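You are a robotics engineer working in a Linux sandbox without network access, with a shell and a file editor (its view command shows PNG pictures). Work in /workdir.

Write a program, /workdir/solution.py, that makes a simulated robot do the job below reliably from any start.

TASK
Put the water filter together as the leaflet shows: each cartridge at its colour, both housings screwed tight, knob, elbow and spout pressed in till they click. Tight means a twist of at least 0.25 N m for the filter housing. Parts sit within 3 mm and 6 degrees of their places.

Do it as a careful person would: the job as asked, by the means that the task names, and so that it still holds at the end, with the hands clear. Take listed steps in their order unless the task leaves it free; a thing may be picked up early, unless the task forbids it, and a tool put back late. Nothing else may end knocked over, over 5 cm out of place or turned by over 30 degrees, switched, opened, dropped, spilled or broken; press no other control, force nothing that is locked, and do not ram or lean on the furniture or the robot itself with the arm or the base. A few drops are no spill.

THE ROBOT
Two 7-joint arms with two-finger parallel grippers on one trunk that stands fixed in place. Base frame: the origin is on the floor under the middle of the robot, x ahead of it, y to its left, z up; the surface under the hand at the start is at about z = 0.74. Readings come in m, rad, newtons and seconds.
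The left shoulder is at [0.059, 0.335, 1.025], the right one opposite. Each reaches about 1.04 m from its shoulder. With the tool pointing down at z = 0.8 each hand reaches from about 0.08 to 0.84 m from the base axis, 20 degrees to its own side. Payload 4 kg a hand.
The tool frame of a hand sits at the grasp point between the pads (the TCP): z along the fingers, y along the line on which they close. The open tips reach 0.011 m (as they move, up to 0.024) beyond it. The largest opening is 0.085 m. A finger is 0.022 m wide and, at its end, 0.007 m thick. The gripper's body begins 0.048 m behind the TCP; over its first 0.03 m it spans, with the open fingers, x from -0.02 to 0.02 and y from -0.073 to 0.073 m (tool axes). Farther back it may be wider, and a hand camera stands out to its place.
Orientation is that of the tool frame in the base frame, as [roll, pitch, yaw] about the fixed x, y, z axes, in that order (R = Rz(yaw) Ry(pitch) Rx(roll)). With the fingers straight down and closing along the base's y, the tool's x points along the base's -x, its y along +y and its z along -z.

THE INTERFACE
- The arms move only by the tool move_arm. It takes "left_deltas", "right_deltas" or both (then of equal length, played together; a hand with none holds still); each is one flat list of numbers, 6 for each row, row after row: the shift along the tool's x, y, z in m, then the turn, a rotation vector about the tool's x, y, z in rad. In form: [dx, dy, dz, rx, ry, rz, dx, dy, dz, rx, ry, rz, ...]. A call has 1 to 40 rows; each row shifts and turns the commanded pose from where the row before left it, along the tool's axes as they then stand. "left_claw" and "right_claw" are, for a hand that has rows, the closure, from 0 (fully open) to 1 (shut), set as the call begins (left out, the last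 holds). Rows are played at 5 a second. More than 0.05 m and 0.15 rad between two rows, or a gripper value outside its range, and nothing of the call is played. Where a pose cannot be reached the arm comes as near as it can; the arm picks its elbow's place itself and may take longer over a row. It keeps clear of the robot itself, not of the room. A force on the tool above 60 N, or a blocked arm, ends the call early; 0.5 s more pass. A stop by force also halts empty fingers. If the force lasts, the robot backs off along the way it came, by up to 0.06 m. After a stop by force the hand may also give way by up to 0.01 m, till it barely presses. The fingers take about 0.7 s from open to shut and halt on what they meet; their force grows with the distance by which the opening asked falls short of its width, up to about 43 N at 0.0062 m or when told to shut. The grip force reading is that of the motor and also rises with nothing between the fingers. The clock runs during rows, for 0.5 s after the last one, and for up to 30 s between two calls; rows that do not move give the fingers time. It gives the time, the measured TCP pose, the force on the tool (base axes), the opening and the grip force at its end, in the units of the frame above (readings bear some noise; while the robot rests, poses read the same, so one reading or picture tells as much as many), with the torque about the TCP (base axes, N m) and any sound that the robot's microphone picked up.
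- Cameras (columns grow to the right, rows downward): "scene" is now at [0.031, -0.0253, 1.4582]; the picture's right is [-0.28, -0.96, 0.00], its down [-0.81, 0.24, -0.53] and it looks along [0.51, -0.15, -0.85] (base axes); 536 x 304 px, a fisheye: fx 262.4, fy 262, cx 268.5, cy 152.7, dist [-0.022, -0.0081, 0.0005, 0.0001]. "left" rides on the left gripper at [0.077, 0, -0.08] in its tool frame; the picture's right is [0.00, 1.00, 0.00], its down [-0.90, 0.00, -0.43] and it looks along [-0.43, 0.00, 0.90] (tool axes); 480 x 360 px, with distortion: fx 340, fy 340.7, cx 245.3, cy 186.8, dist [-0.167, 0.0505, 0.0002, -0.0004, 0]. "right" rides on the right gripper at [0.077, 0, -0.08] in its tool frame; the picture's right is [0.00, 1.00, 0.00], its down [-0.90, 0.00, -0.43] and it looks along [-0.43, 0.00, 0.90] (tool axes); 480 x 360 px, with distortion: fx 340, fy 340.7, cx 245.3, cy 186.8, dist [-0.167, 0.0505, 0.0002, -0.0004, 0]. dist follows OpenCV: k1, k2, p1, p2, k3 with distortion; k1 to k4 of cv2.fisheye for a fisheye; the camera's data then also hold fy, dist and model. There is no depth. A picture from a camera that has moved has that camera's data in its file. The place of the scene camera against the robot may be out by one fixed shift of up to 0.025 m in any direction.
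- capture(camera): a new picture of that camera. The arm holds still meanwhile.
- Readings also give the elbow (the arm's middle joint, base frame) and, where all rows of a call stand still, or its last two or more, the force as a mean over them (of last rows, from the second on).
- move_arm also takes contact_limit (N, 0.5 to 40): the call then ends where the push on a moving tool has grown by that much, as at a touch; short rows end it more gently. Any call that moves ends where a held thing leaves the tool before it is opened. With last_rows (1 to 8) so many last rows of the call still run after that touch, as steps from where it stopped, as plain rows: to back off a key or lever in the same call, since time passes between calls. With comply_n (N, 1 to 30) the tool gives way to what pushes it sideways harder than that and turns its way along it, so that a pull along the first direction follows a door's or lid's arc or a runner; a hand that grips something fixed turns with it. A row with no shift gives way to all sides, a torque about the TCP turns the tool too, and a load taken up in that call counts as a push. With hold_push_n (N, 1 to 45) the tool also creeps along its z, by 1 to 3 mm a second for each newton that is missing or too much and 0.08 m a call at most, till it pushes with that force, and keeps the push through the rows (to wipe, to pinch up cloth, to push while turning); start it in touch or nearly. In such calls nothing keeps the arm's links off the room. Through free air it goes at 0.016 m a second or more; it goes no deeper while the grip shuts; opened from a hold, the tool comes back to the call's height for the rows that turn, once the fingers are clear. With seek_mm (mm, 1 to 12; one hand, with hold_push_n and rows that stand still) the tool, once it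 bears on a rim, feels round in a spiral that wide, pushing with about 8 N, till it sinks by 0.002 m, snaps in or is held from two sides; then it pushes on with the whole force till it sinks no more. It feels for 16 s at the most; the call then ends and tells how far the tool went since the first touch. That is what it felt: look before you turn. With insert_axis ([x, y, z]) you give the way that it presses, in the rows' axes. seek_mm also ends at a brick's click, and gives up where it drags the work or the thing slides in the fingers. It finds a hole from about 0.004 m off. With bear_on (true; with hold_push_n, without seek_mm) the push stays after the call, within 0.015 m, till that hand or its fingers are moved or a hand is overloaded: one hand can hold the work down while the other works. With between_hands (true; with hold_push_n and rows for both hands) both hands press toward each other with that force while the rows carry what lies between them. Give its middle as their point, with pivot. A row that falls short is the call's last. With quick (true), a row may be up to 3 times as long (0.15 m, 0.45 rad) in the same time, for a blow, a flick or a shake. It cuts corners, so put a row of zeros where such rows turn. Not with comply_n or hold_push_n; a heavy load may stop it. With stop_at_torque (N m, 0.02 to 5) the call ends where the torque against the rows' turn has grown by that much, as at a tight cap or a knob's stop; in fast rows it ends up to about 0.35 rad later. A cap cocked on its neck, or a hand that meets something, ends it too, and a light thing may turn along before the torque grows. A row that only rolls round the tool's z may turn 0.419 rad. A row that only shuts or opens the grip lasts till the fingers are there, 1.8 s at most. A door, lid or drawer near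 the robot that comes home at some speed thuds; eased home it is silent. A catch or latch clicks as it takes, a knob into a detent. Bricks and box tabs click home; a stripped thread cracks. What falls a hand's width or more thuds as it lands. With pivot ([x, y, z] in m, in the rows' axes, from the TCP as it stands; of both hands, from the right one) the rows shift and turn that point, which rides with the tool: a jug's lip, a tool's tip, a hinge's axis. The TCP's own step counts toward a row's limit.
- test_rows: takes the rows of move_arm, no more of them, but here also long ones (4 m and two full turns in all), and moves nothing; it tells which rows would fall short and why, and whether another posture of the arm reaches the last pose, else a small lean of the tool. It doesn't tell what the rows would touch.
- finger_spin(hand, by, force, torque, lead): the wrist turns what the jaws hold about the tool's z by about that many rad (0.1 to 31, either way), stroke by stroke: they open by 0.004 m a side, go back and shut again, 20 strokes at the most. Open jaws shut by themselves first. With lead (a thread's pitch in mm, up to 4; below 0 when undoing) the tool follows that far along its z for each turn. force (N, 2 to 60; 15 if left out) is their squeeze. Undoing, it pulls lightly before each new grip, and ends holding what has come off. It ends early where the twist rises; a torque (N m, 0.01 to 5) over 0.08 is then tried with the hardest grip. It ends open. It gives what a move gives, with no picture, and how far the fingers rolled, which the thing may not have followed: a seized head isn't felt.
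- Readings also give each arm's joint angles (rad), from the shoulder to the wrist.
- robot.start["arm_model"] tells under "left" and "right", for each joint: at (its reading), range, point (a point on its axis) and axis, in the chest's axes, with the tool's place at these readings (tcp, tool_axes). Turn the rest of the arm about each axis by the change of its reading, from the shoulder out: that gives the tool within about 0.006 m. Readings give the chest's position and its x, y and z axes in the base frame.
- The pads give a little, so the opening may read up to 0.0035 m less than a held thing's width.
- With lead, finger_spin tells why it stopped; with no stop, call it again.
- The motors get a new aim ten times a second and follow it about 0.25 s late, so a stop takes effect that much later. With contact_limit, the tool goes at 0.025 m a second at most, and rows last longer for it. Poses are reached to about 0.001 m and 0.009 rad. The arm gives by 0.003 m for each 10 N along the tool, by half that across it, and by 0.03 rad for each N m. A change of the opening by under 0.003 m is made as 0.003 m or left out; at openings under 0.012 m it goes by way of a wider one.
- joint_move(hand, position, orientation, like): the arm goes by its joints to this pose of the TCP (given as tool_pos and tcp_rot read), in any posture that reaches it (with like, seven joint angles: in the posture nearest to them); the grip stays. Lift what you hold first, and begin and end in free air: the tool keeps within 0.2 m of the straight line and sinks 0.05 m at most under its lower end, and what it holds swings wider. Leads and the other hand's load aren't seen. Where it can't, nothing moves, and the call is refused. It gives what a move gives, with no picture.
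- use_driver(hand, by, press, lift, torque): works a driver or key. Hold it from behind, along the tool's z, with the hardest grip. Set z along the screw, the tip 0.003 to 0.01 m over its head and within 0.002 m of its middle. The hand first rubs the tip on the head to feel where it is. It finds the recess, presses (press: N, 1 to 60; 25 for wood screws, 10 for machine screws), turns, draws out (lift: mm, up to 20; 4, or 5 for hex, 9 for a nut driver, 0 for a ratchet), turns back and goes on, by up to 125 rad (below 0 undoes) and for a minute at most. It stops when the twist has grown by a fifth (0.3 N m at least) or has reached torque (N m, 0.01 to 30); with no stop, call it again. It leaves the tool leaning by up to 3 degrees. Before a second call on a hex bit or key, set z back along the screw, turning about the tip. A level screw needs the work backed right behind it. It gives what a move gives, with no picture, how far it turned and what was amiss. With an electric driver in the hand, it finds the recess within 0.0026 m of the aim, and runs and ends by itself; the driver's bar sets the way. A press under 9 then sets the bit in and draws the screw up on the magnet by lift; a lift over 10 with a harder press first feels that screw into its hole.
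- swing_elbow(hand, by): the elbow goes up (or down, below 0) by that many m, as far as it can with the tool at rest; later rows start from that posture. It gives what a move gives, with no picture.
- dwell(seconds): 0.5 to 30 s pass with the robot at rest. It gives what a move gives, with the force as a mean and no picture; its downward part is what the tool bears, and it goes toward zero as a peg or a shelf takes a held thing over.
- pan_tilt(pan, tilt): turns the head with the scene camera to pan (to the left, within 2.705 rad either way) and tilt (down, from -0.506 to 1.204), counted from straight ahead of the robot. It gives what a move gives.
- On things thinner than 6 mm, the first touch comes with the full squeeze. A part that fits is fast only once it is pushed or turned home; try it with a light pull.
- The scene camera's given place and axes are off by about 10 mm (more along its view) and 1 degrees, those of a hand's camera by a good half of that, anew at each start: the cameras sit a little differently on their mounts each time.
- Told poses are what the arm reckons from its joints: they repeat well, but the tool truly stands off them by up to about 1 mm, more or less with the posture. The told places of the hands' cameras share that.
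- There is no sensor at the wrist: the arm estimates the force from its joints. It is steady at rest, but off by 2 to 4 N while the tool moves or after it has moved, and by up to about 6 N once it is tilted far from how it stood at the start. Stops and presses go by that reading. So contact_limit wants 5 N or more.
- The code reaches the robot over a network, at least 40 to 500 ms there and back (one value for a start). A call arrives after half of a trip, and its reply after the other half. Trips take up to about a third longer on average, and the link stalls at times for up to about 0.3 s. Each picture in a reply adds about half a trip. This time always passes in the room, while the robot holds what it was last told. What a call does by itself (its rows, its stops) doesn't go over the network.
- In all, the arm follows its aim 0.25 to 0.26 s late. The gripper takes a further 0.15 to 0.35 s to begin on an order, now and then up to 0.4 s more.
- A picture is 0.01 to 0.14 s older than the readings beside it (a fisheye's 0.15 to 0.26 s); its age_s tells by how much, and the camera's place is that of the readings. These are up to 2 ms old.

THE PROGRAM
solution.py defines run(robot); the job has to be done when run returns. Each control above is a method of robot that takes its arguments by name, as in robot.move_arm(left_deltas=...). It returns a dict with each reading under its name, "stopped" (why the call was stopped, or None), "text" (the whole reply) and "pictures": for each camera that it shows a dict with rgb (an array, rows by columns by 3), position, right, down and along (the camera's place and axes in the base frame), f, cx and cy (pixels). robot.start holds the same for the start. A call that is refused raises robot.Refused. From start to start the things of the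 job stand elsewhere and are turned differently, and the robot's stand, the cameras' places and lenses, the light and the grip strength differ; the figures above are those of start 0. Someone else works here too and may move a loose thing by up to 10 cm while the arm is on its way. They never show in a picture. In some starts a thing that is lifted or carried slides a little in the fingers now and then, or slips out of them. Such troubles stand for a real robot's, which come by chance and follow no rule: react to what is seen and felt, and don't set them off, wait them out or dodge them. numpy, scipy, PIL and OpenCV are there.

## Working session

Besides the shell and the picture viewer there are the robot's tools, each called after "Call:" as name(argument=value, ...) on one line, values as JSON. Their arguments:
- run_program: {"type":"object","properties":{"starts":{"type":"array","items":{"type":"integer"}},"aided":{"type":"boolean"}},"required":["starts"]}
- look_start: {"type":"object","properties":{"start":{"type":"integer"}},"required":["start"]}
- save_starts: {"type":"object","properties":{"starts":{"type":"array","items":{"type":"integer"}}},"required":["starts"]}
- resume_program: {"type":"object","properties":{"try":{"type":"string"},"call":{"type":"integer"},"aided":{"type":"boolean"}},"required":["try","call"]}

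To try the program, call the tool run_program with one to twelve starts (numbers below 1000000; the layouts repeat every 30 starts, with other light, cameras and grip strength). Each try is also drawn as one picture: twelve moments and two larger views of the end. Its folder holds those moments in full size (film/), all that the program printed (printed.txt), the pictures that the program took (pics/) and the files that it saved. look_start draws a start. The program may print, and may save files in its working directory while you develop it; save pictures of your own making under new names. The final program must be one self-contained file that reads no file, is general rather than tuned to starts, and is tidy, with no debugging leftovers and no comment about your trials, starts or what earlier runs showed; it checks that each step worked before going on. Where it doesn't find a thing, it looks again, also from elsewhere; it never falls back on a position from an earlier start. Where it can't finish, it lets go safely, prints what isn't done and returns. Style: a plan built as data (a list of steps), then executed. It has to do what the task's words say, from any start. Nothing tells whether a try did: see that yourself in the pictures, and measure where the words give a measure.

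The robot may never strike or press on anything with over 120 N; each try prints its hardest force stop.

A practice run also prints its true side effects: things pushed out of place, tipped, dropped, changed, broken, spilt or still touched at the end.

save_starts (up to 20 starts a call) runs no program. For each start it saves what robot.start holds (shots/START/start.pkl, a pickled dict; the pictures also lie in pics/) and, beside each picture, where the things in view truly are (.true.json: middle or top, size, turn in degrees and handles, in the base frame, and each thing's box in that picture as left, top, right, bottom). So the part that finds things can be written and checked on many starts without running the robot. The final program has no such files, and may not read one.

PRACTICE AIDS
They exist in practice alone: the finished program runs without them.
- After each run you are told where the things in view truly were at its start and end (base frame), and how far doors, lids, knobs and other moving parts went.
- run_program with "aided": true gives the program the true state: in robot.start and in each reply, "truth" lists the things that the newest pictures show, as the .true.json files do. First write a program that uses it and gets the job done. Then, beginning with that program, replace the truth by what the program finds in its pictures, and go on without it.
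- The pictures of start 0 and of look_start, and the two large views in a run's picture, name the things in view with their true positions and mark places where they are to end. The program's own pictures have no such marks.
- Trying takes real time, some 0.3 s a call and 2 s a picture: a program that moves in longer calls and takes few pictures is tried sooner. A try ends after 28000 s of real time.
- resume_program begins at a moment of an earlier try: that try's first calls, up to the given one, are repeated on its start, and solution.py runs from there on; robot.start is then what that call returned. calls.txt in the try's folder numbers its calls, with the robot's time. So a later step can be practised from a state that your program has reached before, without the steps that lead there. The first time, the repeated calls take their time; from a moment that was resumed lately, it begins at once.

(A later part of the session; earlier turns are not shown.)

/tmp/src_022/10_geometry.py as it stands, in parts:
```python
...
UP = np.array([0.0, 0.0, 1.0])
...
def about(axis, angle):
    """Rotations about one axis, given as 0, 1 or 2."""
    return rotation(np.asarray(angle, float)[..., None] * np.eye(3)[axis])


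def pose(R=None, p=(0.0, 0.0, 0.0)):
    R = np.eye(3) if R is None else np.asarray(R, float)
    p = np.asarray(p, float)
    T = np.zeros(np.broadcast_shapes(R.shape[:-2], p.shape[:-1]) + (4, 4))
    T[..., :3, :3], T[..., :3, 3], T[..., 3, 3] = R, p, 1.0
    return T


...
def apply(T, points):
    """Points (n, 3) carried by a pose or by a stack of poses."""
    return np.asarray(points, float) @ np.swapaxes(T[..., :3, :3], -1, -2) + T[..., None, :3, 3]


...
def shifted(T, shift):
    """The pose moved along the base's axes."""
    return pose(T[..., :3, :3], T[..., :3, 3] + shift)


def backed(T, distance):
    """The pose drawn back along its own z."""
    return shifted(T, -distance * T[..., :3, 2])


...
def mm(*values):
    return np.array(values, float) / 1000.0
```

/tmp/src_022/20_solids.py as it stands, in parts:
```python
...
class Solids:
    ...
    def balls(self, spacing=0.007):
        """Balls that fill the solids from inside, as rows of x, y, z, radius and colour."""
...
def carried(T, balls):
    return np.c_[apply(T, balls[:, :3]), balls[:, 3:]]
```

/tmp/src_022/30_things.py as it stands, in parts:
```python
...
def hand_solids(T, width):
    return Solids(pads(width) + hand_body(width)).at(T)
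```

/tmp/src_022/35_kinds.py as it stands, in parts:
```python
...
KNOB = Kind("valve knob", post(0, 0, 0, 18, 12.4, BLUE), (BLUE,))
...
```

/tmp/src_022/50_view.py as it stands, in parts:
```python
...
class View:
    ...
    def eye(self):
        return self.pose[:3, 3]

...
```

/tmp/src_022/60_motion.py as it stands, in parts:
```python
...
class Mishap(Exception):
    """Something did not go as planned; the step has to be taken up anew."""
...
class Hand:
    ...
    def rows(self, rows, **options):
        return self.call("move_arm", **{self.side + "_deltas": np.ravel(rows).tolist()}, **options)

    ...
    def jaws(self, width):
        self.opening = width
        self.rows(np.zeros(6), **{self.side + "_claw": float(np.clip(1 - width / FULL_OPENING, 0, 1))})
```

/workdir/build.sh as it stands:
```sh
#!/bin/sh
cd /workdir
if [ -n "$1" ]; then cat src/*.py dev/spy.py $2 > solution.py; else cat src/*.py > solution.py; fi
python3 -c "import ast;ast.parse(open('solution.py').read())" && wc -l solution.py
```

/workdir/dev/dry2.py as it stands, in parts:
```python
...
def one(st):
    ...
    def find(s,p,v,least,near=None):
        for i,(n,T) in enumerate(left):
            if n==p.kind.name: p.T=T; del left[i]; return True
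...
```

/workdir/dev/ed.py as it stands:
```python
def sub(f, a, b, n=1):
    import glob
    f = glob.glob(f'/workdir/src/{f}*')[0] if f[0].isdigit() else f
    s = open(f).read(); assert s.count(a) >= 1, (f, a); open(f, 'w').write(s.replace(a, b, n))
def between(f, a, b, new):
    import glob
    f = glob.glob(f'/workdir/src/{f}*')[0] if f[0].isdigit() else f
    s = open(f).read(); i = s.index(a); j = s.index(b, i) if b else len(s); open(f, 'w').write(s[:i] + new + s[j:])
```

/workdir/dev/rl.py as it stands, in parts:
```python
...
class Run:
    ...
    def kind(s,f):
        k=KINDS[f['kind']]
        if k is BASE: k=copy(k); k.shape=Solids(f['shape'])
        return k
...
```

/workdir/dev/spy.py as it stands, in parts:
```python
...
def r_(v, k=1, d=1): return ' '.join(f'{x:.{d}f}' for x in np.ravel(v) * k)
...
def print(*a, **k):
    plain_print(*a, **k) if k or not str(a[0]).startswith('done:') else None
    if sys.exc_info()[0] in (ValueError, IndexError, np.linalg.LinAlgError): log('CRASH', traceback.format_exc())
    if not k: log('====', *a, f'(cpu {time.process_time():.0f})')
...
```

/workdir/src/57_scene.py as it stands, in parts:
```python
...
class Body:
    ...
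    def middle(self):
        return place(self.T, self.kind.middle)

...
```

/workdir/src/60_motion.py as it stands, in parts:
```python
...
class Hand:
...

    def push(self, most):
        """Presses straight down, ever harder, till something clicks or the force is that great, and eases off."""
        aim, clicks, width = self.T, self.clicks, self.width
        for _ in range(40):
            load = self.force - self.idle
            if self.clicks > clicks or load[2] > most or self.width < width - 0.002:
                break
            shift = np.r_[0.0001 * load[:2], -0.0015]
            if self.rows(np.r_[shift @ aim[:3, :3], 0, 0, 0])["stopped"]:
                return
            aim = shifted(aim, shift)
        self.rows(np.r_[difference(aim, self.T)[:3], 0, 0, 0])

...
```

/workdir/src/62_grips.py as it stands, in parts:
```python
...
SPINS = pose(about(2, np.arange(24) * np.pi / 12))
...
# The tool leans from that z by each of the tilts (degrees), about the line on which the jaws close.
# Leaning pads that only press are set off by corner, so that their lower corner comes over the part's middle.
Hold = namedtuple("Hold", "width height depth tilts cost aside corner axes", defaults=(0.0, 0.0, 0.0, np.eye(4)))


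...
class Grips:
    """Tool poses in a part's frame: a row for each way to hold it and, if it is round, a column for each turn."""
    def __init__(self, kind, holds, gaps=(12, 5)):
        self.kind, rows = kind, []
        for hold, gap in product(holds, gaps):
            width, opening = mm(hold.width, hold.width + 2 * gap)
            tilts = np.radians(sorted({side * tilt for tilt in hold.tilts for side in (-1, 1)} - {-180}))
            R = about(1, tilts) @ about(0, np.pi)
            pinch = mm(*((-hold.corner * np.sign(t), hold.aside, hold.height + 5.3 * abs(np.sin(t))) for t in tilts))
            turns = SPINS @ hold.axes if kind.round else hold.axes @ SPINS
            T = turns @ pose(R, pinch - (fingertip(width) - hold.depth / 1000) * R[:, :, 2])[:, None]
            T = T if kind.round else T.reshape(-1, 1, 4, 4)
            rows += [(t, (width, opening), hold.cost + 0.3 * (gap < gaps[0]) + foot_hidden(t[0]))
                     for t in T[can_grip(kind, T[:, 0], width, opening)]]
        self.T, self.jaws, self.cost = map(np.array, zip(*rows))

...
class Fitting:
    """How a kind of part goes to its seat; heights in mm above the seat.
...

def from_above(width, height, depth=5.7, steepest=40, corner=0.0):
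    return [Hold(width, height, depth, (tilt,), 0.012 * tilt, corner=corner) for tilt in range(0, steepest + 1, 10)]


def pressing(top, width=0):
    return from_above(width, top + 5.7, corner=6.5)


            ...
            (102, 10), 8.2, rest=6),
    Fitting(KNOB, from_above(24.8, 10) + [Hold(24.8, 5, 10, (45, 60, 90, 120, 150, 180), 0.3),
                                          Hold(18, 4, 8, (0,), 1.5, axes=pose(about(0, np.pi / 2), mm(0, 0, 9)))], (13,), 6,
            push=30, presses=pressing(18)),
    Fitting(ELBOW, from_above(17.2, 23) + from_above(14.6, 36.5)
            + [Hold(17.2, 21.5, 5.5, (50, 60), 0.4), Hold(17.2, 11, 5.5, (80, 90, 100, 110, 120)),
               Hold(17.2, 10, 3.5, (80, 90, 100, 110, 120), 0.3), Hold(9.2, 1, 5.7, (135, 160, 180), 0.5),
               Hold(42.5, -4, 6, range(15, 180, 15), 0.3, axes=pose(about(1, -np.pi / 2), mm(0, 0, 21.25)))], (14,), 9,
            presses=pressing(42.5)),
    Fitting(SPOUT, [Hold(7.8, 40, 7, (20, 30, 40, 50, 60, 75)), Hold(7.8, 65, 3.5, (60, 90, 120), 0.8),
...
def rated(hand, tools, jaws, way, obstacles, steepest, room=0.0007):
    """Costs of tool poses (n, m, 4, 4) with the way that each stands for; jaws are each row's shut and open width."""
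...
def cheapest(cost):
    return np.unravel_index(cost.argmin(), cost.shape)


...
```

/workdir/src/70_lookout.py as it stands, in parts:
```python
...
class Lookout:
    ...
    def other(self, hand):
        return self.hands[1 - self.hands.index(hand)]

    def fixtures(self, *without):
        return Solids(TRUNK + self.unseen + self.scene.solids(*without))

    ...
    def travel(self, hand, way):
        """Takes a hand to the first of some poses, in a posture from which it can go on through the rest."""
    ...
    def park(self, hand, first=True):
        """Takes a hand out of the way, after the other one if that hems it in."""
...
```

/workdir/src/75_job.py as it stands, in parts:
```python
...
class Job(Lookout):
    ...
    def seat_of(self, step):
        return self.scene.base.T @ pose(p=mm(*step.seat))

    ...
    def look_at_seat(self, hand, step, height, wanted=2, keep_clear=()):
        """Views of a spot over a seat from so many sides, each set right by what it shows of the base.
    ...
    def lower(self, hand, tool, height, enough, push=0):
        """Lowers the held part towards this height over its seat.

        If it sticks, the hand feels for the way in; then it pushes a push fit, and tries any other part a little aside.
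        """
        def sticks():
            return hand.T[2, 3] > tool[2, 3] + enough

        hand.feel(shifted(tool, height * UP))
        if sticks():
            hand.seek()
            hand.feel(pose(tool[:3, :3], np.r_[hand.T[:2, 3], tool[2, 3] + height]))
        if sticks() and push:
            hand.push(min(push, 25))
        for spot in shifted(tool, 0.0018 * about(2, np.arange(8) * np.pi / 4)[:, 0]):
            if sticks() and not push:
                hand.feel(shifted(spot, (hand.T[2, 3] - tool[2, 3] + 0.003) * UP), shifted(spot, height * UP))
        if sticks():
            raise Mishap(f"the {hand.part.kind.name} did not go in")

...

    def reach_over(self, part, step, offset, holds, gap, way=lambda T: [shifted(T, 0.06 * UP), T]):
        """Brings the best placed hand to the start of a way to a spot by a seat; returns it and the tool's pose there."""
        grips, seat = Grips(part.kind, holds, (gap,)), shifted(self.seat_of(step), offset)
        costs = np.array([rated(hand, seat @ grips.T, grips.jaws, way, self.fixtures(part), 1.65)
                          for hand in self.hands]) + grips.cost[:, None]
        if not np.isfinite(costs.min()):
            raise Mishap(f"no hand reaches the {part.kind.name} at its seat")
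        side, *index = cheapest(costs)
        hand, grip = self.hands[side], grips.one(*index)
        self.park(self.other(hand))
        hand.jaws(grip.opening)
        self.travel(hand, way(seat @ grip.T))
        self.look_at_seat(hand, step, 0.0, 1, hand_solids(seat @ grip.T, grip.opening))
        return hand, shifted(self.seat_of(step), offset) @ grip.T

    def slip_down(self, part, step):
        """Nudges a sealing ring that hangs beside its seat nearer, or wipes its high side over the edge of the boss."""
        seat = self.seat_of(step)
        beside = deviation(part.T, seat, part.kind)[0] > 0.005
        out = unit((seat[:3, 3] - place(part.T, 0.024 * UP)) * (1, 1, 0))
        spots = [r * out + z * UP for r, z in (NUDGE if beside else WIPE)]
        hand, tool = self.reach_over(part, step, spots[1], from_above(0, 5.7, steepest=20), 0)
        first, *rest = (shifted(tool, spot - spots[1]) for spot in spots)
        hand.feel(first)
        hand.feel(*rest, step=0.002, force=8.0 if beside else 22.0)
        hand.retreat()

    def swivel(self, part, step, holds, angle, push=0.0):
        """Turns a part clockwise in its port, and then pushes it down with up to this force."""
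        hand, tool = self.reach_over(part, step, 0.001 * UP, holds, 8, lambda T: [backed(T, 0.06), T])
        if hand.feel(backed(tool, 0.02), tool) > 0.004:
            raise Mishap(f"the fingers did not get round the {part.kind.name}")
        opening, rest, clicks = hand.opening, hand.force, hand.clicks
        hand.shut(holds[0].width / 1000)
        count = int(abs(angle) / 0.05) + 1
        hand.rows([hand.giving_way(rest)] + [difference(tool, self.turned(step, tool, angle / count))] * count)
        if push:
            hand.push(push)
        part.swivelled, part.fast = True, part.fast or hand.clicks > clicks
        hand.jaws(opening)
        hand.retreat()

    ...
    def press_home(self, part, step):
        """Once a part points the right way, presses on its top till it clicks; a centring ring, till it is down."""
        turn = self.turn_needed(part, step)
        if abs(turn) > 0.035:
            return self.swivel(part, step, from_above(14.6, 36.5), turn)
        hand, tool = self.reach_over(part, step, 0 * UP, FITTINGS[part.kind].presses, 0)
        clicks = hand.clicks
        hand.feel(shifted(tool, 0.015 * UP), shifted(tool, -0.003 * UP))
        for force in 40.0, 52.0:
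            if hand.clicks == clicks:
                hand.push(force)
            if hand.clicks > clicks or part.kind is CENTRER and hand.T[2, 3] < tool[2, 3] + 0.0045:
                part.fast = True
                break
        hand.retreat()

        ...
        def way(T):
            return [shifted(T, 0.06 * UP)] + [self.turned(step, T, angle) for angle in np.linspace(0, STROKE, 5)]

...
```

```bash
cd /workdir; cat dev/dry2.py; cat dev/sab.py; cat dev/f.sh; cat dev/ed.py
```

```text
"""Dry run of the job with stubbed perception."""
import sys, os, pickle, numpy as np
sys.path.insert(0,'/workdir/dev')
from mock import Mock
def one(st):
    os.makedirs(f'/tmp/dry_start{st}',exist_ok=True); os.chdir(f'/tmp/dry_start{st}')
    g={}; exec(compile(open('/workdir/solution.py').read(),'/workdir/solution.py','exec'),g)
    f=pickle.load(open(f'/workdir/data/fit{st%30}.pkl','rb')); S=g['Scene']; left=list(f['parts'])
    def station(s,v): s.base.T,s.board.T=f['B'],f['D']; return True
    def leaflet(s,v): s.leaflet.T=f['L']; return True
    def tray(s,v): s.tray.T=f['Y']
    def find(s,p,v,least,near=None):
        for i,(n,T) in enumerate(left):
            if n==p.kind.name: p.T=T; del left[i]; return True
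    S.find_station,S.find_leaflet,S.find_tray,S.find=station,leaflet,tray,find
    g['calibrate']=lambda v,a,b,r:(a,b,1)
    S.track_base=lambda s,v,p:list(v); S.anchor=lambda s,v,p:None
    def track(s,part,views,spread,axes=None,elsewhere=()):
        n=part.kind.name
        if len(elsewhere)==4:
            if 'true' not in seen: part.T=g['nudged'](part.T,[0,0,0,0,0,.15]); seen.add('true'); print(st,'true_up looked')
        elif elsewhere and (n!='filter housing' or part.fast) and (n!='sealing ring' or 'slip_down' in seen):
            part.T=elsewhere[0]
            if n=='inlet elbow' and 'swivel' not in seen: part.T=g['nudged'](part.T,[0,0,.004,0,0,.1])
        return 1.0
    S.review=lambda s,v,p:None; S.fit_in_port=lambda *a:None
    S.track=track; seen=set()
    H=g['Hand']; shut=H.shut
    def sh(h,w,*a): m.aim=w; shut(h,w,*a); m.aim=0
    H.shut=sh
    class M(Mock):
        aim=0; strokes=0
        def close(s,h,w): return max(w,s.aim)
        def move_arm(s,**k):
            r=Mock.move_arm(s,**k); fr=sys._getframe(); names=[]
            while fr: names.append(fr.f_code.co_name); fr=fr.f_back
            seen.update(names)
            if 'push' in names and ('press_home' in names or 'push_home' in names or len(g['SPY']['job'].scene.parts) in (1,6,7)): r['heard']='snap'
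            if 'stop_at_torque' in k:
                s.strokes+=1
                if s.strokes%3==0: r['left_ft_torque']=r['right_ft_torque']=[0,0,.7]; r['stopped']='twist'
            return r
    m=M(g,st); g['run'](m); print(st,'t',round(m.t),'calls',m.calls,flush=True)
if __name__=='__main__':
    from multiprocessing import Pool
    Pool(2,maxtasksperchild=1).map(one,list(map(int,sys.argv[1:])),1)


# staged mishaps: START % 1000 // 30 picks the scenario
def lay(job, hand, spot, lying, drop):
    part = hand.part; n = 3000
    R = any_turns(n, job.chance) @ about(0, lying) @ any_turns(n, job.chance)
    spots = spot + job.chance.normal(size=(n, 3)) * (0.015, 0.015, 0)
    T = pose(R, spots - R @ part.kind.middle)
    low = np.minimum(*((apply(T, b[:, :3])[..., 2] - b[:, 3]).min(axis=1) for b in (part.kind.balls, carried(hand.grip.T, hand.balls()))))
    T = shifted(T, (spot[2] + drop - low)[:, None] * UP); way = lambda t: [shifted(t, 0.08 * UP), t, backed(t, 0.075)]
    cost = rated(hand, (T @ hand.grip.T)[None], [hand.grip[1:]], way, job.fixtures(part), 2.2, 0.0)[0] - 100 * low
    assert np.isfinite(cost.min()), 'no pose'
    tool = T[cost.argmin()] @ hand.grip.T; seen = part.middle
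    job.park(job.other(hand)); job.travel(hand, way(tool)); hand.feel(tool); job.let_go(hand, 0.02); part.lose(); return seen
def staged(robot):
    job = Job(robot); job.survey(); k, how = SCENES[START]; step = PLAN[k]; board = job.scene.board.T
    planner = Planner(job.hands, FITTINGS[step.kind], job.seat_of(step))
    persist(job, 'fetch', lambda a: (job.find_lost(step.kind), job.fetch(step, planner)), 4); hand = next(h for h in job.hands if h.part); part = hand.part
    if how == 'flip':
        grips = FITTINGS[KNOB].grips; giver = Solids(hand_solids(hand.grip.T, 0.035))
        row = next(r for r in range(len(grips.T)) if grips.T[r, 0, 2, 2] > 0.99)
        col = room_in(giver, grips.T[row], hand_balls(0.049)).argmax(); job.hand_over(hand, grips.one(row, col))
        lay(job, job.other(hand), place(board, mm(40, -110, 12)), np.pi, 0.002)
    elif how == 'far':
        seen = lay(job, hand, mm(760, 560 * hand.outward, 740), np.pi / 2, 0.002); part.last_seen = seen
    elif how == 'side':
        lay(job, hand, place(board, mm(40, -110, 12)), np.pi / 2, 0.002)
    else:
        lay(job, hand, place(board, mm(*how[:2], 12)), how[2], 0.12)
    print('staged', how)
    ok = persist(job, step.title, lambda attempt: job.advance(step, attempt % 3 == 2), TRIES); print('result', ok)
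    persist(job, "hands clear", lambda attempt: job.withdraw(), 3)
plain_run = staged
#!/bin/sh
# f.sh run:start t0 t1 pattern [width]
d=$(ls -d /workdir/runs/*${1%%:*}_start${1##*:})
awk -v a=$2 -v b=$3 '$1>=a && $1<=b' $d/log.txt | grep -v " pic " | grep -E "${4:-.}" | grep -v "${NOT:-follow filter base}" | sed -e 's/ true.*//' -e 's/ (cpu.*//' -e 's/[a-z_\/]*\/\([a-z_]*\/[a-z_]*\)/\1/' -e 's/move_ //' -e 's/stop_at_torque=0.50/ST/' -e 's/contact_limit=/c/' -e 's/\.00 / /' -e 's/STOP stopped in row \([0-9]*\).*/STOP \1/' -e "${M:-s/ | M [^|]*|/ |/}" -e 's/  */ /g' -e 's/follow //' -e 's/measure_grip.track/mg/' -e 's/\/track//' -e 's/\/play//' | cut -c1-${5:-140}
def sub(f, a, b, n=1):
    import glob
    f = glob.glob(f'/workdir/src/{f}*')[0] if f[0].isdigit() else f
    s = open(f).read(); assert s.count(a) >= 1, (f, a); open(f, 'w').write(s.replace(a, b, n))
def between(f, a, b, new):
    import glob
    f = glob.glob(f'/workdir/src/{f}*')[0] if f[0].isdigit() else f
    s = open(f).read(); i = s.index(a); j = s.index(b, i) if b else len(s); open(f, 'w').write(s[:i] + new + s[j:])
```

```bash
cd /workdir/dev; grep "====" ../runs/022_start284/log.txt | cut -c1-140; grep -n "let_go" ../runs/022_start284/log.txt | grep -v " pic " | tail -30 | cut -c1-200
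```

```text
 172.4 ==== done: sealing ring round the white boss (cpu 77)
 214.0 ==== done: sealing ring round the orange boss (cpu 86)
 261.4 ==== done: pleated cartridge on the white boss (cpu 100)
 314.8 ==== done: resin cartridge on the orange boss (cpu 112)
 429.4 ==== done: centring ring on the pleated cartridge (cpu 129)
 572.0 ==== done: centring ring on the resin cartridge (cpu 148)
 847.5 ==== done: housing screwed over the pleated cartridge (cpu 191)
1113.8 ==== done: housing screwed over the resin cartridge (cpu 227)
1192.0 ==== done: knob clicked onto the valve (cpu 242)
1295.9 ==== elbow clicked into the blue port: the inlet elbow is not home (cpu 262)
1449.2 ==== done: elbow clicked into the blue port (cpu 302)
1562.1 ==== done: spout clicked into the chrome port (cpu 329)
244: 385.3 # 172 insert/let_go/feel/play R move_ 5 contact_limit=8.00 | p -50.1 12.1 187.7 | F 1.4 0.0 -0.6 | M 0.01 0.30 -0.05 | w 51.6 g0  
245: 386.4 # 173 let_go/retreat/slide/play R move_ 2  | p -60.0 16.1 237.2 | F 2.3 -0.8 -0.5 | M 0.13 0.58 0.07 | w 51.6 g0  
344: 521.5 # 250 insert/let_go/jaws L move_ 1 left_claw=0.39 | p 57.4 14.0 158.7 | F -0.4 0.0 0.9 | M 0.09 0.04 0.09 | w 52.0 g0  
345: 522.5 # 251 insert/let_go L move_ 1  | p 57.4 14.0 158.8 | F -0.4 -0.1 0.9 | M 0.10 0.05 0.10 | w 52.0 g0  
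346: 524.2 # 252 insert/let_go/feel/play L move_ 5 contact_limit=8.00 | p 78.3 17.0 170.7 | F 1.5 1.0 0.0 | M -0.06 0.12 -0.22 | w 52.0 g0  
347: 525.4 # 253 let_go/retreat/slide/play L move_ 2  | p 121.9 21.9 195.9 | F 0.9 2.2 0.3 | M -0.05 0.14 0.03 | w 52.0 g0  
457: 707.9 # 328 insert/let_go/jaws L move_ 1 left_claw=0.31 | p -38.1 11.1 144.4 | F 0.9 1.4 1.3 | M -0.01 0.00 0.01 | w 58.4 g0  
458: 708.8 # 329 insert/let_go L move_ 1  | p -38.1 11.0 144.5 | F 0.9 1.5 1.3 | M -0.02 0.00 0.00 | w 58.4 g0  
459: 710.7 # 330 insert/let_go/feel/play L move_ 5 contact_limit=8.00 | p -15.9 12.9 152.1 | F -0.2 0.4 1.7 | M 0.31 0.01 0.19 | w 58.4 g0  
460: 711.9 # 331 let_go/retreat/slide/play L move_ 2  | p 26.7 13.2 182.5 | F 0.4 1.6 0.7 | M -0.20 -0.03 0.07 | w 58.4 g0  
563: 954.2 # 412 insert/let_go/jaws L move_ 1 left_claw=0.31 | p 50.5 12.5 103.9 | F -1.1 -0.3 1.9 | M 0.20 0.02 0.22 | w 58.4 g0  
564: 955.2 # 413 insert/let_go L move_ 1  | p 50.5 12.5 104.0 | F -1.1 -0.4 1.9 | M 0.20 0.02 0.21 | w 58.4 g0  
565: 956.9 # 414 insert/let_go/feel/play L move_ 5 contact_limit=8.00 | p 71.3 14.3 116.0 | F -1.5 1.6 -0.1 | M -0.16 0.02 0.22 | w 58.4 g0  
566: 958.1 # 415 let_go/retreat/slide/play L move_ 2  | p 114.6 20.7 142.3 | F 2.4 0.0 0.2 | M 0.04 0.21 -0.24 | w 58.4 g0  
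684:1188.2 # 509 insert/let_go/jaws L move_ 1 left_claw=0.59 | p 103.0 -28.2 77.1 | F 0.2 -1.0 0.2 | M 0.22 -0.03 0.01 | w 34.4 g0  
685:1189.1 # 510 insert/let_go L move_ 1  | p 103.3 -28.4 77.3 | F 0.4 -1.0 0.0 | M 0.23 -0.02 0.01 | w 34.4 g0  
686:1190.9 # 511 insert/let_go/feel/play L move_ 5 contact_limit=8.00 | p 100.9 -29.9 101.4 | F 0.2 -1.3 -2.8 | M 0.04 0.09 -0.03 | w 34.4 g0  
687:1192.0 # 512 let_go/retreat/slide/play L move_ 2  | p 99.1 -34.5 152.6 | F -1.2 -1.9 -0.8 | M 0.05 -0.25 0.07 | w 34.4 g0  
731:1283.3 # 541 insert/let_go/jaws R move_ 1 right_claw=0.71 | p -116.3 14.2 100.7 | F 0.0 -2.8 1.2 | M 0.27 0.20 -0.04 | w 24.8 g0  
732:1284.3 # 542 insert/let_go R move_ 1  | p -113.2 17.5 92.3 | F 3.9 -3.6 2.2 | M 0.46 0.27 0.18 | w 25.2 g2  
733:1286.0 # 543 insert/let_go/feel/play R move_ 5 contact_limit=8.00 | p -127.8 20.5 109.7 | F 1.4 -1.2 -0.3 | M 0.17 0.32 0.01 | w 24.8 g0  
734:1287.1 # 544 let_go/retreat/slide/play R move_ 2  | p -161.2 22.6 149.8 | F 1.8 -1.0 -1.0 | M 0.35 0.40 0.17 | w 24.8 g0  
795:1396.1 # 580 insert/let_go/jaws R move_ 1 right_claw=0.71 | p -104.5 12.4 101.2 | F 1.0 0.4 1.2 | M 0.14 0.14 0.08 | w 25.2 g0  
796:1397.1 # 581 insert/let_go R move_ 1  | p -104.7 12.4 98.1 | F 0.9 0.2 1.4 | M 0.13 0.32 0.12 | w 25.2 g0  
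797:1398.8 # 582 insert/let_go/feel/play R move_ 5 contact_limit=8.00 | p -103.5 12.8 122.0 | F 0.5 0.7 -1.7 | M 0.27 0.14 0.09 | w 25.2 g0  
798:1400.1 # 583 let_go/retreat/slide/play R move_ 2  | p -101.3 12.0 173.0 | F 0.8 -0.4 -0.6 | M 0.23 0.46 0.02 | w 25.2 g0  
886:1520.2 # 639 insert/let_go/jaws R move_ 1 right_claw=0.79 | p 107.3 31.3 105.3 | F 4.0 2.7 1.0 | M -0.14 0.73 -0.11 | w 17.2 g0  
887:1521.1 # 640 insert/let_go R move_ 1  | p 107.3 31.3 105.2 | F 4.1 2.7 1.0 | M -0.15 0.73 -0.11 | w 17.2 g0  
888:1522.9 # 641 insert/let_go/feel/play R move_ 5 contact_limit=8.00 | p 110.1 46.9 124.0 | F 2.5 1.3 -0.1 | M 0.01 0.50 -0.04 | w 17.2 g0  
889:1524.0 # 642 let_go/retreat/slide/play R move_ 2  | p 117.2 79.0 160.7 | F 2.6 1.6 0.8 | M -0.01 0.38 -0.13 | w 17.2 g0  
```

```bash
cd /workdir/dev; ./f.sh 022:284 1260 1290 "" 170; ./f.sh 022:284 1375 1400 "" 170;  sed -n 1,400p ../runs/022_start284/calls.txt | head -0; grep -E "^ *(53[5-9]|54[0-2])[ :.]" ../runs/022_start284/calls.txt | cut -c1-400
```

```text
1260.8 # 537 feel R 1 c8 | p -116.5 14.4 117.9 | F 1.3 -2.6 0.7 | w 14.0 g47 
1262.3 # 538 feel R 5 c8 | p -116.5 13.5 113.1 | F -0.4 -3.1 0.4 | w 14.0 g47 STOP 4
1280.4 # 539 lower/seek R 6 hold_push_n=9 seek_mm=3.50 | p -116.7 14.9 102.0 | F 4.1 -5.6 8.1 | w 14.0 g47 
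1281.6 # 540 feel R 2 c8 | p -116.3 14.3 101.7 | F 2.9 -6.1 14.4 | w 14.0 g47 
1283.3 # 541 let_go/jaws R 1 right_claw=0.71 | p -116.3 14.2 100.7 | F 0.0 -2.8 1.2 | w 24.8 g0 
1284.3 # 542 insert/let_go R 1 | p -113.2 17.5 92.3 | F 3.9 -3.6 2.2 | w 25.2 g2 
1286.0 # 543 feel R 5 c8 | p -127.8 20.5 109.7 | F 1.4 -1.2 -0.3 | w 24.8 g0 
1287.1 # 544 slide R 2 | p -161.2 22.6 149.8 | F 1.8 -1.0 -1.0 | w 24.8 g0 
1382.8 # 574 travel/swing L joint | p 65.0 89.3 411.6 | F -0.9 1.5 0.5 | w 34.4 g0 
1385.0 # 575 travel/swing L joint | p 40.5 112.2 275.9 | F 0.4 1.2 1.0 | w 34.4 g0 
1387.3 # 576 travel/swing L joint | p 21.4 97.2 143.2 | F 0.1 2.8 2.3 | w 34.4 g0 
1387.3 inlet elbow mg [129, 130] share 0.73 n 44 moved -0.6 0.4 0.3 1.1deg ERR -0.2 0.2 1.0 tilt 1.1/0 yaw -0.6
1392.6 # 578 feel R 1 c8 | p -104.1 13.2 117.7 | F 0.1 0.3 -0.5 | w 14.4 g47 
1394.4 # 579 feel R 5 c8 | p -104.4 12.3 101.1 | F -0.6 0.6 5.4 | w 14.4 g47 
1396.1 # 580 let_go/jaws R 1 right_claw=0.71 | p -104.5 12.4 101.2 | F 1.0 0.4 1.2 | w 25.2 g0 
1397.1 # 581 insert/let_go R 1 | p -104.7 12.4 98.1 | F 0.9 0.2 1.4 | w 25.2 g0 
1398.8 # 582 feel R 5 c8 | p -103.5 12.8 122.0 | F 0.5 0.7 -1.7 | w 25.2 g0 
535 1281.6 s move_arm
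536 1283.3 s move_arm
537 1284.3 s move_arm
538 1286.0 s move_arm
539 1287.1 s move_arm
540 1295.9 s joint_move
541 1296.1 s capture
542 1296.5 s capture
```

```bash
cd /workdir/dev; python3 - <<'E'
from ed import *
sub('62', '''# Leaning pads that only press are set off by corner, so that their lower corner comes over the part's middle.
Hold = namedtuple("Hold", "width height depth tilts cost aside corner axes", defaults=(0.0, 0.0, 0.0, np.eye(4)))''',
'''# Leaning pads that only press are set off by corner, so that their lower corner comes over the part's middle.
# All this holds in each of the turns, which are frames in the part.
Hold = namedtuple("Hold", "width height depth tilts cost aside corner turns", defaults=(0.0, 0.0, 0.0, SPINS))''')
sub('62', '''            turns = SPINS @ hold.axes if kind.round else hold.axes @ SPINS
            T = turns @ pose(''', '''            T = hold.turns @ pose(''')
sub('62', '''def from_above(width, height, depth=5.7, steepest=40, corner=0.0):
    return [Hold(width, height, depth, (tilt,), 0.012 * tilt, corner=corner) for tilt in range(0, steepest + 1, 10)]''',
'''def from_above(width, height, depth=5.7, steepest=40, **more):
    return [Hold(width, height, depth, (tilt,), 0.012 * tilt, **more) for tilt in range(0, steepest + 1, 10)]''')
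sub('62', '''    Fitting(KNOB, from_above(24.8, 10) + [Hold(24.8, 5, 10, (45, 60, 90, 120, 150, 180), 0.3),
                                          Hold(18, 4, 8, (0,), 1.5, axes=pose(about(0, np.pi / 2), mm(0, 0, 9)))], (13,), 6,
            push=30, presses=pressing(18)),''', '''    Fitting(KNOB, from_above(24.8, 10)
            + [Hold(24.8, 5, 10, (45, 60, 90, 120, 150, 180), 0.3),
               Hold(18, 4, 8, (0,), 1.5, turns=SPINS @ pose(about(0, np.pi / 2), mm(0, 0, 9)))], (13,), 6,
            push=30, presses=pressing(18)),''')
sub('62', '''0.3, axes=pose(about(1, -np.pi / 2), mm(0, 0, 21.25)))], (14,), 9,
            presses=pressing(42.5)),''', '''0.3, turns=pose(about(1, -np.pi / 2), mm(0, 0, 21.25)) @ SPINS)],
            (14,), 9, presses=pressing(42.5)),''')
between('75', '    def reach_over(', '    def slip_down(', '''    def reach_over(self, part, step, offset, holds, gap, way=lambda T: [shifted(T, 0.06 * UP), T], turn=0.0):
        """Brings the best placed hand to the start of a way to a spot by a seat; returns it and the tool's pose there."""
        def spot():
            return shifted(self.seat_of(step), offset) @ pose(about(2, turn))

        grips = Grips(part.kind, holds, (gap,))
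        costs = np.array([rated(hand, spot() @ grips.T, grips.jaws, way, self.fixtures(part), 1.65)
                          for hand in self.hands]) + grips.cost[:, None]
        if not np.isfinite(costs.min()):
            raise Mishap(f"no hand reaches the {part.kind.name} at its seat")
        side, *index = cheapest(costs)
        hand, grip = self.hands[side], grips.one(*index)
        self.park(self.other(hand))
        hand.jaws(grip.opening)
        self.travel(hand, way(spot() @ grip.T))
        self.look_at_seat(hand, step, 0.0, 1, hand_solids(spot() @ grip.T, grip.opening))
        return hand, spot() @ grip.T

''')
sub('75', 'holds, 8, lambda T: [backed(T, 0.06), T])', 'holds, 8, lambda T: [backed(T, 0.06), T], angle)')
sub('75', 'self.swivel(part, step, from_above(14.6, 36.5), turn)', 'self.swivel(part, step, from_above(14.6, 36.5, turns=SPINS[::12]), turn)')
sub('75', '''tool[2, 3] + height]))
''', '''tool[2, 3] + height]))
            hand.ease()
''')
sub('60', '''    def push(self, most):''', '''    def ease(self):
        """Gives way till the tool bears little more than it did in free air."""
        for _ in range(3):
            load = self.force - self.idle
            if np.linalg.norm(load) > 7.0:
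                self.rows(np.r_[0.0003 * load @ self.T[:3, :3], 0, 0, 0])

    def push(self, most):''')
sub('dry2.py', 'def find(s,p,v,least,near=None):', 'def find(s,p,v,least,corners):')
sub('dry2.py', "parts) in (1,6,7))", "parts) in (3,6,7))")
sub('sab.py', '''    low = np.minimum(*((apply(T, b[:, :3])[..., 2] - b[:, 3]).min(axis=1) for b in (part.kind.balls, carried(hand.grip.T, hand.balls()))))''',
'''    foot, low = ((apply(T, b[:, :3])[..., 2] - b[:, 3]).min(axis=1) for b in (part.kind.balls, carried(hand.grip.T, hand.balls())))''')
sub('sab.py', "2.2, 0.0)[0] - 100 * low", "2.2, 0.0)[0] + 300 * (foot - low)")
sub('sab.py', "    tool = T[cost.argmin()] @ hand.grip.T; seen", "    print('lay gap', (foot - low)[cost.argmin()]); tool = T[cost.argmin()] @ hand.grip.T; seen")
E
cd ..; ./build.sh dev; cd dev; export OMP_NUM_THREADS=1 OPENBLAS_NUM_THREADS=1; time python3 dry2.py 0 6 13 19 2>&1 | tail -30
```

```text
2393 solution.py
0 true_up looked
end 892.4 calls 453 pics 132 cpu 73
0 t 892 calls 321
6 true_up looked
end 932.3 calls 472 pics 135 cpu 104
6 t 932 calls 337
13 true_up looked
end 968.9 calls 480 pics 135 cpu 73
13 t 969 calls 345
19 true_up looked
end 851.6 calls 447 pics 129 cpu 49
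19 t 852 calls 318
real	2m39.887s
user	4m57.701s
sys	0m1.469s
```

```bash
cd /workdir; cp dev/sab.py /tmp/x.py; cat >> /tmp/x.py <<'E'
SCENES = {276: (8, 'far'), 283: (8, 'flip'), 284: (8, 'side'), 289: (10, 'far')}; TRIES = 7
E
./build.sh dev /tmp/x.py
```

```text
2427 solution.py
```

Call:
run_program(starts=[276,283,284,289], aided=true)

```text
start 276: the program ran to its end; ended at 1205 s after 433 calls; force stops 0; side effects: none; picture: runs/024_start276/film.png
truly, at the start (base frame, m): sealing ring middle [0.749, -0.165, 0.761], turned 90.0 degrees; pleated cartridge middle [0.664, -0.08, 0.798], turned 90.0 degrees; centring ring middle [0.499, -0.217, 0.744], turned 23.0 degrees; sealing ring middle [0.749, -0.08, 0.761], turned 90.0 degrees; resin cartridge middle [0.689, -0.133, 0.798], turned 80.0 degrees; centring ring middle [0.844, -0.195, 0.744], turned -134.0 degrees; filter housing middle [0.574, 0.265, 0.808], turned 90.0 degrees; filter housing middle [0.539, 0.346, 0.777], turned 172.0 degrees; swan neck spout middle [0.674, 0.3, 0.817], turned 90.0 degrees; inlet elbow middle [0.721, 0.259, 0.76], turned -1.0 degrees; valve knob middle [0.823, 0.365, 0.75], turned 1.0 degrees; water filter leaflet middle [0.389, 0.074, 0.873], turned 90.0 degrees; teal t-shirt middle [0.543, -0.378, 0.776], its own corners (two of the hem, then the upper outer ends) [[0.539, -0.299, 0.745], [0.547, -0.371, 0.745], [0.445, -0.427, 0.745], [0.62, -0.323, 0.745]], the middle of its top edge [0.52, -0.462, 0.749], 21% lying open; filter base middle [0.639, 0.09, 0.784], turned 90.0 degrees; ironing tray middle [0.534, -0.375, 0.755], turned 180.0 degrees; filter parts board middle [0.659, 0.09, 0.754], turned 90.0 degrees
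truly, at the end (base frame, m): sealing ring middle [0.749, -0.165, 0.761], turned 90.0 degrees; pleated cartridge middle [0.664, -0.08, 0.798], turned 90.0 degrees; centring ring middle [0.499, -0.217, 0.744], turned 23.0 degrees; sealing ring middle [0.749, -0.08, 0.761], turned 90.0 degrees; resin cartridge middle [0.689, -0.133, 0.798], turned 80.0 degrees; centring ring middle [0.844, -0.195, 0.744], turned -134.0 degrees; filter housing middle [0.574, 0.265, 0.808], turned 90.0 degrees; filter housing middle [0.539, 0.346, 0.777], turned 172.0 degrees; swan neck spout middle [0.674, 0.3, 0.817], turned 90.0 degrees; inlet elbow middle [0.721, 0.259, 0.76], turned -1.0 degrees; teal t-shirt middle [0.543, -0.378, 0.776], its own corners (two of the hem, then the upper outer ends) [[0.539, -0.299, 0.745], [0.547, -0.371, 0.745], [0.445, -0.427, 0.745], [0.62, -0.323, 0.745]], the middle of its top edge [0.52, -0.462, 0.749], 21% lying open; ironing tray middle [0.534, -0.375, 0.755], turned 180.0 degrees
lay gap 0.0
staged far
knob clicked onto the valve: the valve knob was not found
knob clicked onto the valve: the valve knob was not found
knob clicked onto the valve: the valve knob was not found
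knob clicked onto the valve: the valve knob was not found
knob clicked onto the valve: the valve knob is not where it was
knob clicked onto the valve: the valve knob was not found
knob clicked onto the valve: the valve knob was not found
result False
end 1204.8 calls 433 pics 193 cpu 178

start 283: the program ran to its end; ended at 357 s after 137 calls; force stops 0; side effects: none; picture: runs/024_start283/film.png
truly, at the start (base frame, m): sealing ring middle [0.749, -0.315, 0.761], turned 90.0 degrees; pleated cartridge middle [0.674, -0.249, 0.798], turned -151.0 degrees; centring ring middle [0.822, -0.392, 0.744], turned 103.0 degrees; sealing ring middle [0.749, -0.23, 0.761], turned 90.0 degrees; resin cartridge middle [0.616, -0.303, 0.798], turned -72.0 degrees; centring ring middle [0.557, -0.298, 0.756], turned -77.0 degrees; filter housing middle [0.574, 0.115, 0.808], turned 90.0 degrees; filter housing middle [0.532, 0.19, 0.776], turned 55.0 degrees; swan neck spout middle [0.674, 0.15, 0.817], turned 90.0 degrees; inlet elbow middle [0.825, 0.115, 0.748], turned 127.0 degrees; valve knob middle [0.723, 0.214, 0.762], turned 58.0 degrees; water filter leaflet middle [0.394, -0.06, 0.873], turned 90.0 degrees; filter base middle [0.639, -0.06, 0.784], turned 90.0 degrees; teal t-shirt middle [0.543, -0.528, 0.776], its own corners (two of the hem, then the upper outer ends) [[0.539, -0.449, 0.745], [0.547, -0.521, 0.745], [0.445, -0.577, 0.745], [0.62, -0.473, 0.745]], the middle of its top edge [0.52, -0.612, 0.749], 21% lying open; ironing tray middle [0.534, -0.525, 0.755], turned 180.0 degrees; filter parts board middle [0.659, -0.06, 0.754], turned 90.0 degrees
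truly, at the end (base frame, m): pleated cartridge middle [0.674, -0.249, 0.798], turned -151.0 degrees; centring ring middle [0.822, -0.392, 0.744], turned 103.0 degrees; resin cartridge middle [0.616, -0.303, 0.798], turned -72.0 degrees; centring ring middle [0.557, -0.298, 0.756], turned -77.0 degrees; filter housing middle [0.575, 0.114, 0.808], turned 90.0 degrees; filter housing middle [0.531, 0.189, 0.776], turned 56.0 degrees; swan neck spout middle [0.675, 0.152, 0.816], turned 91.0 degrees; inlet elbow middle [0.825, 0.115, 0.748], turned 127.0 degrees; valve knob middle [0.667, 0.045, 0.8], turned -111.0 degrees; teal t-shirt middle [0.543, -0.528, 0.776], its own corners (two of the hem, then the upper outer ends) [[0.539, -0.449, 0.745], [0.547, -0.521, 0.745], [0.445, -0.577, 0.745], [0.62, -0.473, 0.745]], the middle of its top edge [0.52, -0.612, 0.749], 21% lying open; ironing tray middle [0.534, -0.525, 0.755], turned 180.0 degrees
lay gap 0.0
staged flip
result True
end 356.5 calls 137 pics 37 cpu 87

start 284: the program ran to its end; ended at 358 s after 130 calls; force stops 0; side effects: none; picture: runs/024_start284/film.png
truly, at the start (base frame, m): sealing ring middle [0.749, -0.265, 0.761], turned 90.0 degrees; pleated cartridge middle [0.65, -0.208, 0.798], turned -65.0 degrees; centring ring middle [0.562, -0.301, 0.756], turned -173.0 degrees; sealing ring middle [0.749, -0.18, 0.761], turned 90.0 degrees; resin cartridge middle [0.639, -0.301, 0.798], turned -35.0 degrees; centring ring middle [0.801, 0.05, 0.755], turned 44.0 degrees; filter housing middle [0.568, 0.175, 0.777], turned 149.0 degrees; filter housing middle [0.545, 0.281, 0.776], turned 161.0 degrees; swan neck spout middle [0.674, 0.2, 0.817], turned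 90.0 degrees; inlet elbow middle [0.754, 0.172, 0.776], turned 90.0 degrees; valve knob middle [0.718, 0.242, 0.762], turned 12.0 degrees; water filter leaflet middle [0.395, -0.014, 0.873], turned 90.0 degrees; filter base middle [0.639, -0.01, 0.784], turned 90.0 degrees; filter parts board middle [0.659, -0.01, 0.754], turned 90.0 degrees; teal t-shirt middle [0.543, -0.478, 0.776], its own corners (two of the hem, then the upper outer ends) [[0.539, -0.399, 0.745], [0.547, -0.471, 0.745], [0.445, -0.527, 0.745], [0.62, -0.423, 0.745]], the middle of its top edge [0.52, -0.562, 0.749], 21% lying open
truly, at the end (base frame, m): pleated cartridge middle [0.65, -0.208, 0.798], turned -65.0 degrees; centring ring middle [0.562, -0.301, 0.756], turned -174.0 degrees; resin cartridge middle [0.639, -0.301, 0.798], turned -35.0 degrees; centring ring middle [0.803, 0.05, 0.754], turned 43.0 degrees; filter housing middle [0.569, 0.175, 0.778], turned 149.0 degrees; filter housing middle [0.545, 0.281, 0.777], turned 161.0 degrees; swan neck spout middle [0.674, 0.202, 0.816], turned 92.0 degrees; inlet elbow middle [0.754, 0.172, 0.776], turned 90.0 degrees; valve knob middle [0.667, 0.095, 0.8], turned -156.0 degrees; teal t-shirt middle [0.543, -0.478, 0.776], its own corners (two of the hem, then the upper outer ends) [[0.539, -0.399, 0.745], [0.547, -0.471, 0.745], [0.445, -0.527, 0.745], [0.62, -0.423, 0.745]], the middle of its top edge [0.52, -0.562, 0.749], 21% lying open; ironing tray middle [0.534, -0.475, 0.755], turned 180.0 degrees
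lay gap 0.08411282290632804
staged side
result True
end 358.0 calls 130 pics 32 cpu 91

start 289: the program ran to its end; ended at 1261 s after 483 calls; force stops 0; side effects: none; picture: runs/024_start289/film.png
truly, at the start (base frame, m): sealing ring middle [0.749, -0.265, 0.761], turned 90.0 degrees; pleated cartridge middle [0.606, -0.222, 0.798], turned 5.0 degrees; centring ring middle [0.819, -0.345, 0.744], turned 109.0 degrees; sealing ring middle [0.749, -0.18, 0.761], turned 90.0 degrees; resin cartridge middle [0.613, -0.278, 0.798], turned -159.0 degrees; centring ring middle [0.863, -0.1, 0.744], turned 153.0 degrees; filter housing middle [0.574, 0.165, 0.808], turned 90.0 degrees; filter housing middle [0.476, 0.234, 0.767], turned -156.0 degrees; swan neck spout middle [0.674, 0.2, 0.817], turned 90.0 degrees; inlet elbow middle [0.713, 0.189, 0.76], turned 76.0 degrees; valve knob middle [0.775, 0.233, 0.762], turned 13.0 degrees; water filter leaflet middle [0.392, -0.019, 0.873], turned 92.0 degrees; filter base middle [0.639, -0.01, 0.784], turned 90.0 degrees; teal t-shirt middle [0.543, -0.478, 0.776], its own corners (two of the hem, then the upper outer ends) [[0.539, -0.399, 0.745], [0.547, -0.471, 0.745], [0.445, -0.527, 0.745], [0.62, -0.423, 0.745]], the middle of its top edge [0.52, -0.562, 0.749], 21% lying open; filter parts board middle [0.659, -0.01, 0.754], turned 90.0 degrees; ironing tray middle [0.534, -0.475, 0.755], turned 180.0 degrees
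truly, at the end (base frame, m): sealing ring middle [0.749, -0.265, 0.761], turned 90.0 degrees; pleated cartridge middle [0.606, -0.222, 0.798], turned 5.0 degrees; centring ring middle [0.819, -0.345, 0.744], turned 109.0 degrees; sealing ring middle [0.749, -0.18, 0.761], turned 90.0 degrees; resin cartridge middle [0.613, -0.278, 0.798], turned -159.0 degrees; centring ring middle [0.863, -0.1, 0.744], turned 153.0 degrees; filter housing middle [0.574, 0.165, 0.808], turned 90.0 degrees; filter housing middle [0.476, 0.234, 0.767], turned -156.0 degrees; swan neck spout middle [0.674, 0.202, 0.816], turned 90.0 degrees; inlet elbow middle [0.754, 0.529, 0.748], turned 50.0 degrees; teal t-shirt middle [0.543, -0.478, 0.776], its own corners (two of the hem, then the upper outer ends) [[0.539, -0.399, 0.745], [0.547, -0.471, 0.745], [0.445, -0.527, 0.745], [0.62, -0.423, 0.745]], the middle of its top edge [0.52, -0.562, 0.749], 21% lying open; ironing tray middle [0.534, -0.475, 0.755], turned 180.0 degrees
fetch: the left hand met something on its way to the inlet elbow
lay gap 0.0
staged far
elbow clicked into the blue port: the inlet elbow was not found
elbow clicked into the blue port: the inlet elbow was not found
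elbow clicked into the blue port: the inlet elbow was not found
elbow clicked into the blue port: the inlet elbow was not found
elbow clicked into the blue port: the inlet elbow was not found
elbow clicked into the blue port: the inlet elbow was not found
elbow clicked into the blue port: the inlet elbow was not found
result False
end 1260.6 calls 483 pics 218 cpu 162
```

```bash
cd /workdir/dev; for s in 276 289; do echo == $s; grep -E "====|  find " ../runs/024_start$s/log.txt | awk '$1>125' | cut -c1-150 | head -40; done
```

```text
== 276
 147.7 ==== lay gap 0.0 (cpu 63)
 173.8 ==== staged far (cpu 63)
 197.3   find valve knob 3 rating 0.00 no truth
 313.5   find valve knob 27 rating 0.20 no truth
 313.5   find valve knob 27 rating 0.20 no truth
 313.5   find valve knob 27 rating 0.18 no truth
 313.5   find valve knob 27 rating 0.19 no truth
 313.5 ==== knob clicked onto the valve: the valve knob was not found (cpu 78)
 447.1   find valve knob 24 rating 0.09 no truth
 447.1   find valve knob 24 rating 0.16 no truth
 447.1   find valve knob 24 rating 0.11 no truth
 447.1   find valve knob 24 rating 0.13 no truth
 447.1 ==== knob clicked onto the valve: the valve knob was not found (cpu 93)
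 596.5   find valve knob 24 rating 0.07 no truth
 596.5   find valve knob 24 rating 0.06 no truth
 596.5   find valve knob 24 rating 0.10 no truth
 596.5   find valve knob 24 rating 0.12 no truth
 596.5 ==== knob clicked onto the valve: the valve knob was not found (cpu 107)
 737.8   find valve knob 24 rating 0.07 no truth
 737.8   find valve knob 24 rating 0.11 no truth
 737.8   find valve knob 24 rating 0.08 no truth
 737.8   find valve knob 24 rating 0.07 no truth
 737.8 ==== knob clicked onto the valve: the valve knob was not found (cpu 120)
 863.3   find valve knob 24 rating 0.14 no truth
 863.3   find valve knob 24 rating 0.15 no truth
 863.3   find valve knob 24 rating 0.09 no truth
 863.3   find valve knob 24 rating 0.21 ERR -48.3 -321.0 24.8 tilt 67.5/90 true 767 560 752
 893.2 ==== knob clicked onto the valve: the valve knob is not where it was (cpu 147)
 918.8   find valve knob 3 rating 0.00 no truth
1053.8   find valve knob 27 rating 0.12 no truth
1053.8   find valve knob 27 rating 0.13 no truth
1053.8   find valve knob 27 rating 0.13 no truth
1053.8   find valve knob 27 rating 0.13 no truth
1053.8 ==== knob clicked onto the valve: the valve knob was not found (cpu 164)
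1204.8   find valve knob 24 rating 0.17 no truth
1204.8   find valve knob 24 rating 0.16 no truth
1204.8   find valve knob 24 rating 0.12 no truth
1204.8   find valve knob 24 rating 0.13 no truth
1204.8 ==== knob clicked onto the valve: the valve knob was not found (cpu 178)
1204.8 ==== result False (cpu 178)
== 289
 147.3 ==== fetch: the left hand met something on its way to the inlet elbow (cpu 60)
 173.4   find inlet elbow 3 rating 0.00 no truth
 283.3   find inlet elbow 27 rating 0.51 ERR 2.3 3.4 -1.8 tilt 90.0/91 yaw -1.3 true 713 189 760
 304.2 ==== lay gap 0.0 (cpu 72)
 316.4 ==== staged far (cpu 72)
 336.0   find inlet elbow 3 rating 0.00 no truth
 455.1   find inlet elbow 27 rating 0.04 no truth
 455.1   find inlet elbow 27 rating 0.02 no truth
 455.1   find inlet elbow 27 rating 0.17 no truth
 455.1   find inlet elbow 27 rating 0.00 no truth
 455.1 ==== elbow clicked into the blue port: the inlet elbow was not found (cpu 88)
 597.2   find inlet elbow 24 rating 0.05 no truth
 597.2   find inlet elbow 24 rating 0.07 no truth
 597.2   find inlet elbow 24 rating 0.26 no truth
 597.2   find inlet elbow 24 rating 0.05 no truth
 597.2 ==== elbow clicked into the blue port: the inlet elbow was not found (cpu 100)
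 727.3   find inlet elbow 24 rating 0.09 no truth
 727.3   find inlet elbow 24 rating 0.10 no truth
 727.3   find inlet elbow 24 rating 0.22 no truth
 727.3   find inlet elbow 24 rating 0.07 no truth
 727.3 ==== elbow clicked into the blue port: the inlet elbow was not found (cpu 113)
 861.8   find inlet elbow 24 rating 0.02 no truth
 861.8   find inlet elbow 24 rating 0.17 no truth
 861.8   find inlet elbow 24 rating 0.11 no truth
 861.8   find inlet elbow 24 rating 0.17 no truth
 861.8 ==== elbow clicked into the blue port: the inlet elbow was not found (cpu 124)
 992.0   find inlet elbow 24 rating 0.17 no truth
 992.0   find inlet elbow 24 rating 0.16 no truth
 992.0   find inlet elbow 24 rating 0.14 no truth
 992.0   find inlet elbow 24 rating 0.17 no truth
 992.0 ==== elbow clicked into the blue port: the inlet elbow was not found (cpu 137)
1128.8   find inlet elbow 24 rating 0.12 no truth
1128.8   find inlet elbow 24 rating 0.08 no truth
1128.8   find inlet elbow 24 rating 0.19 no truth
1128.8   find inlet elbow 24 rating 0.07 no truth
1128.8 ==== elbow clicked into the blue port: the inlet elbow was not found (cpu 148)
1260.6   find inlet elbow 24 rating 0.10 no truth
1260.6   find inlet elbow 24 rating 0.14 no truth
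1260.6   find inlet elbow 24 rating 0.09 no truth
1260.6   find inlet elbow 24 rating 0.17 no truth
```

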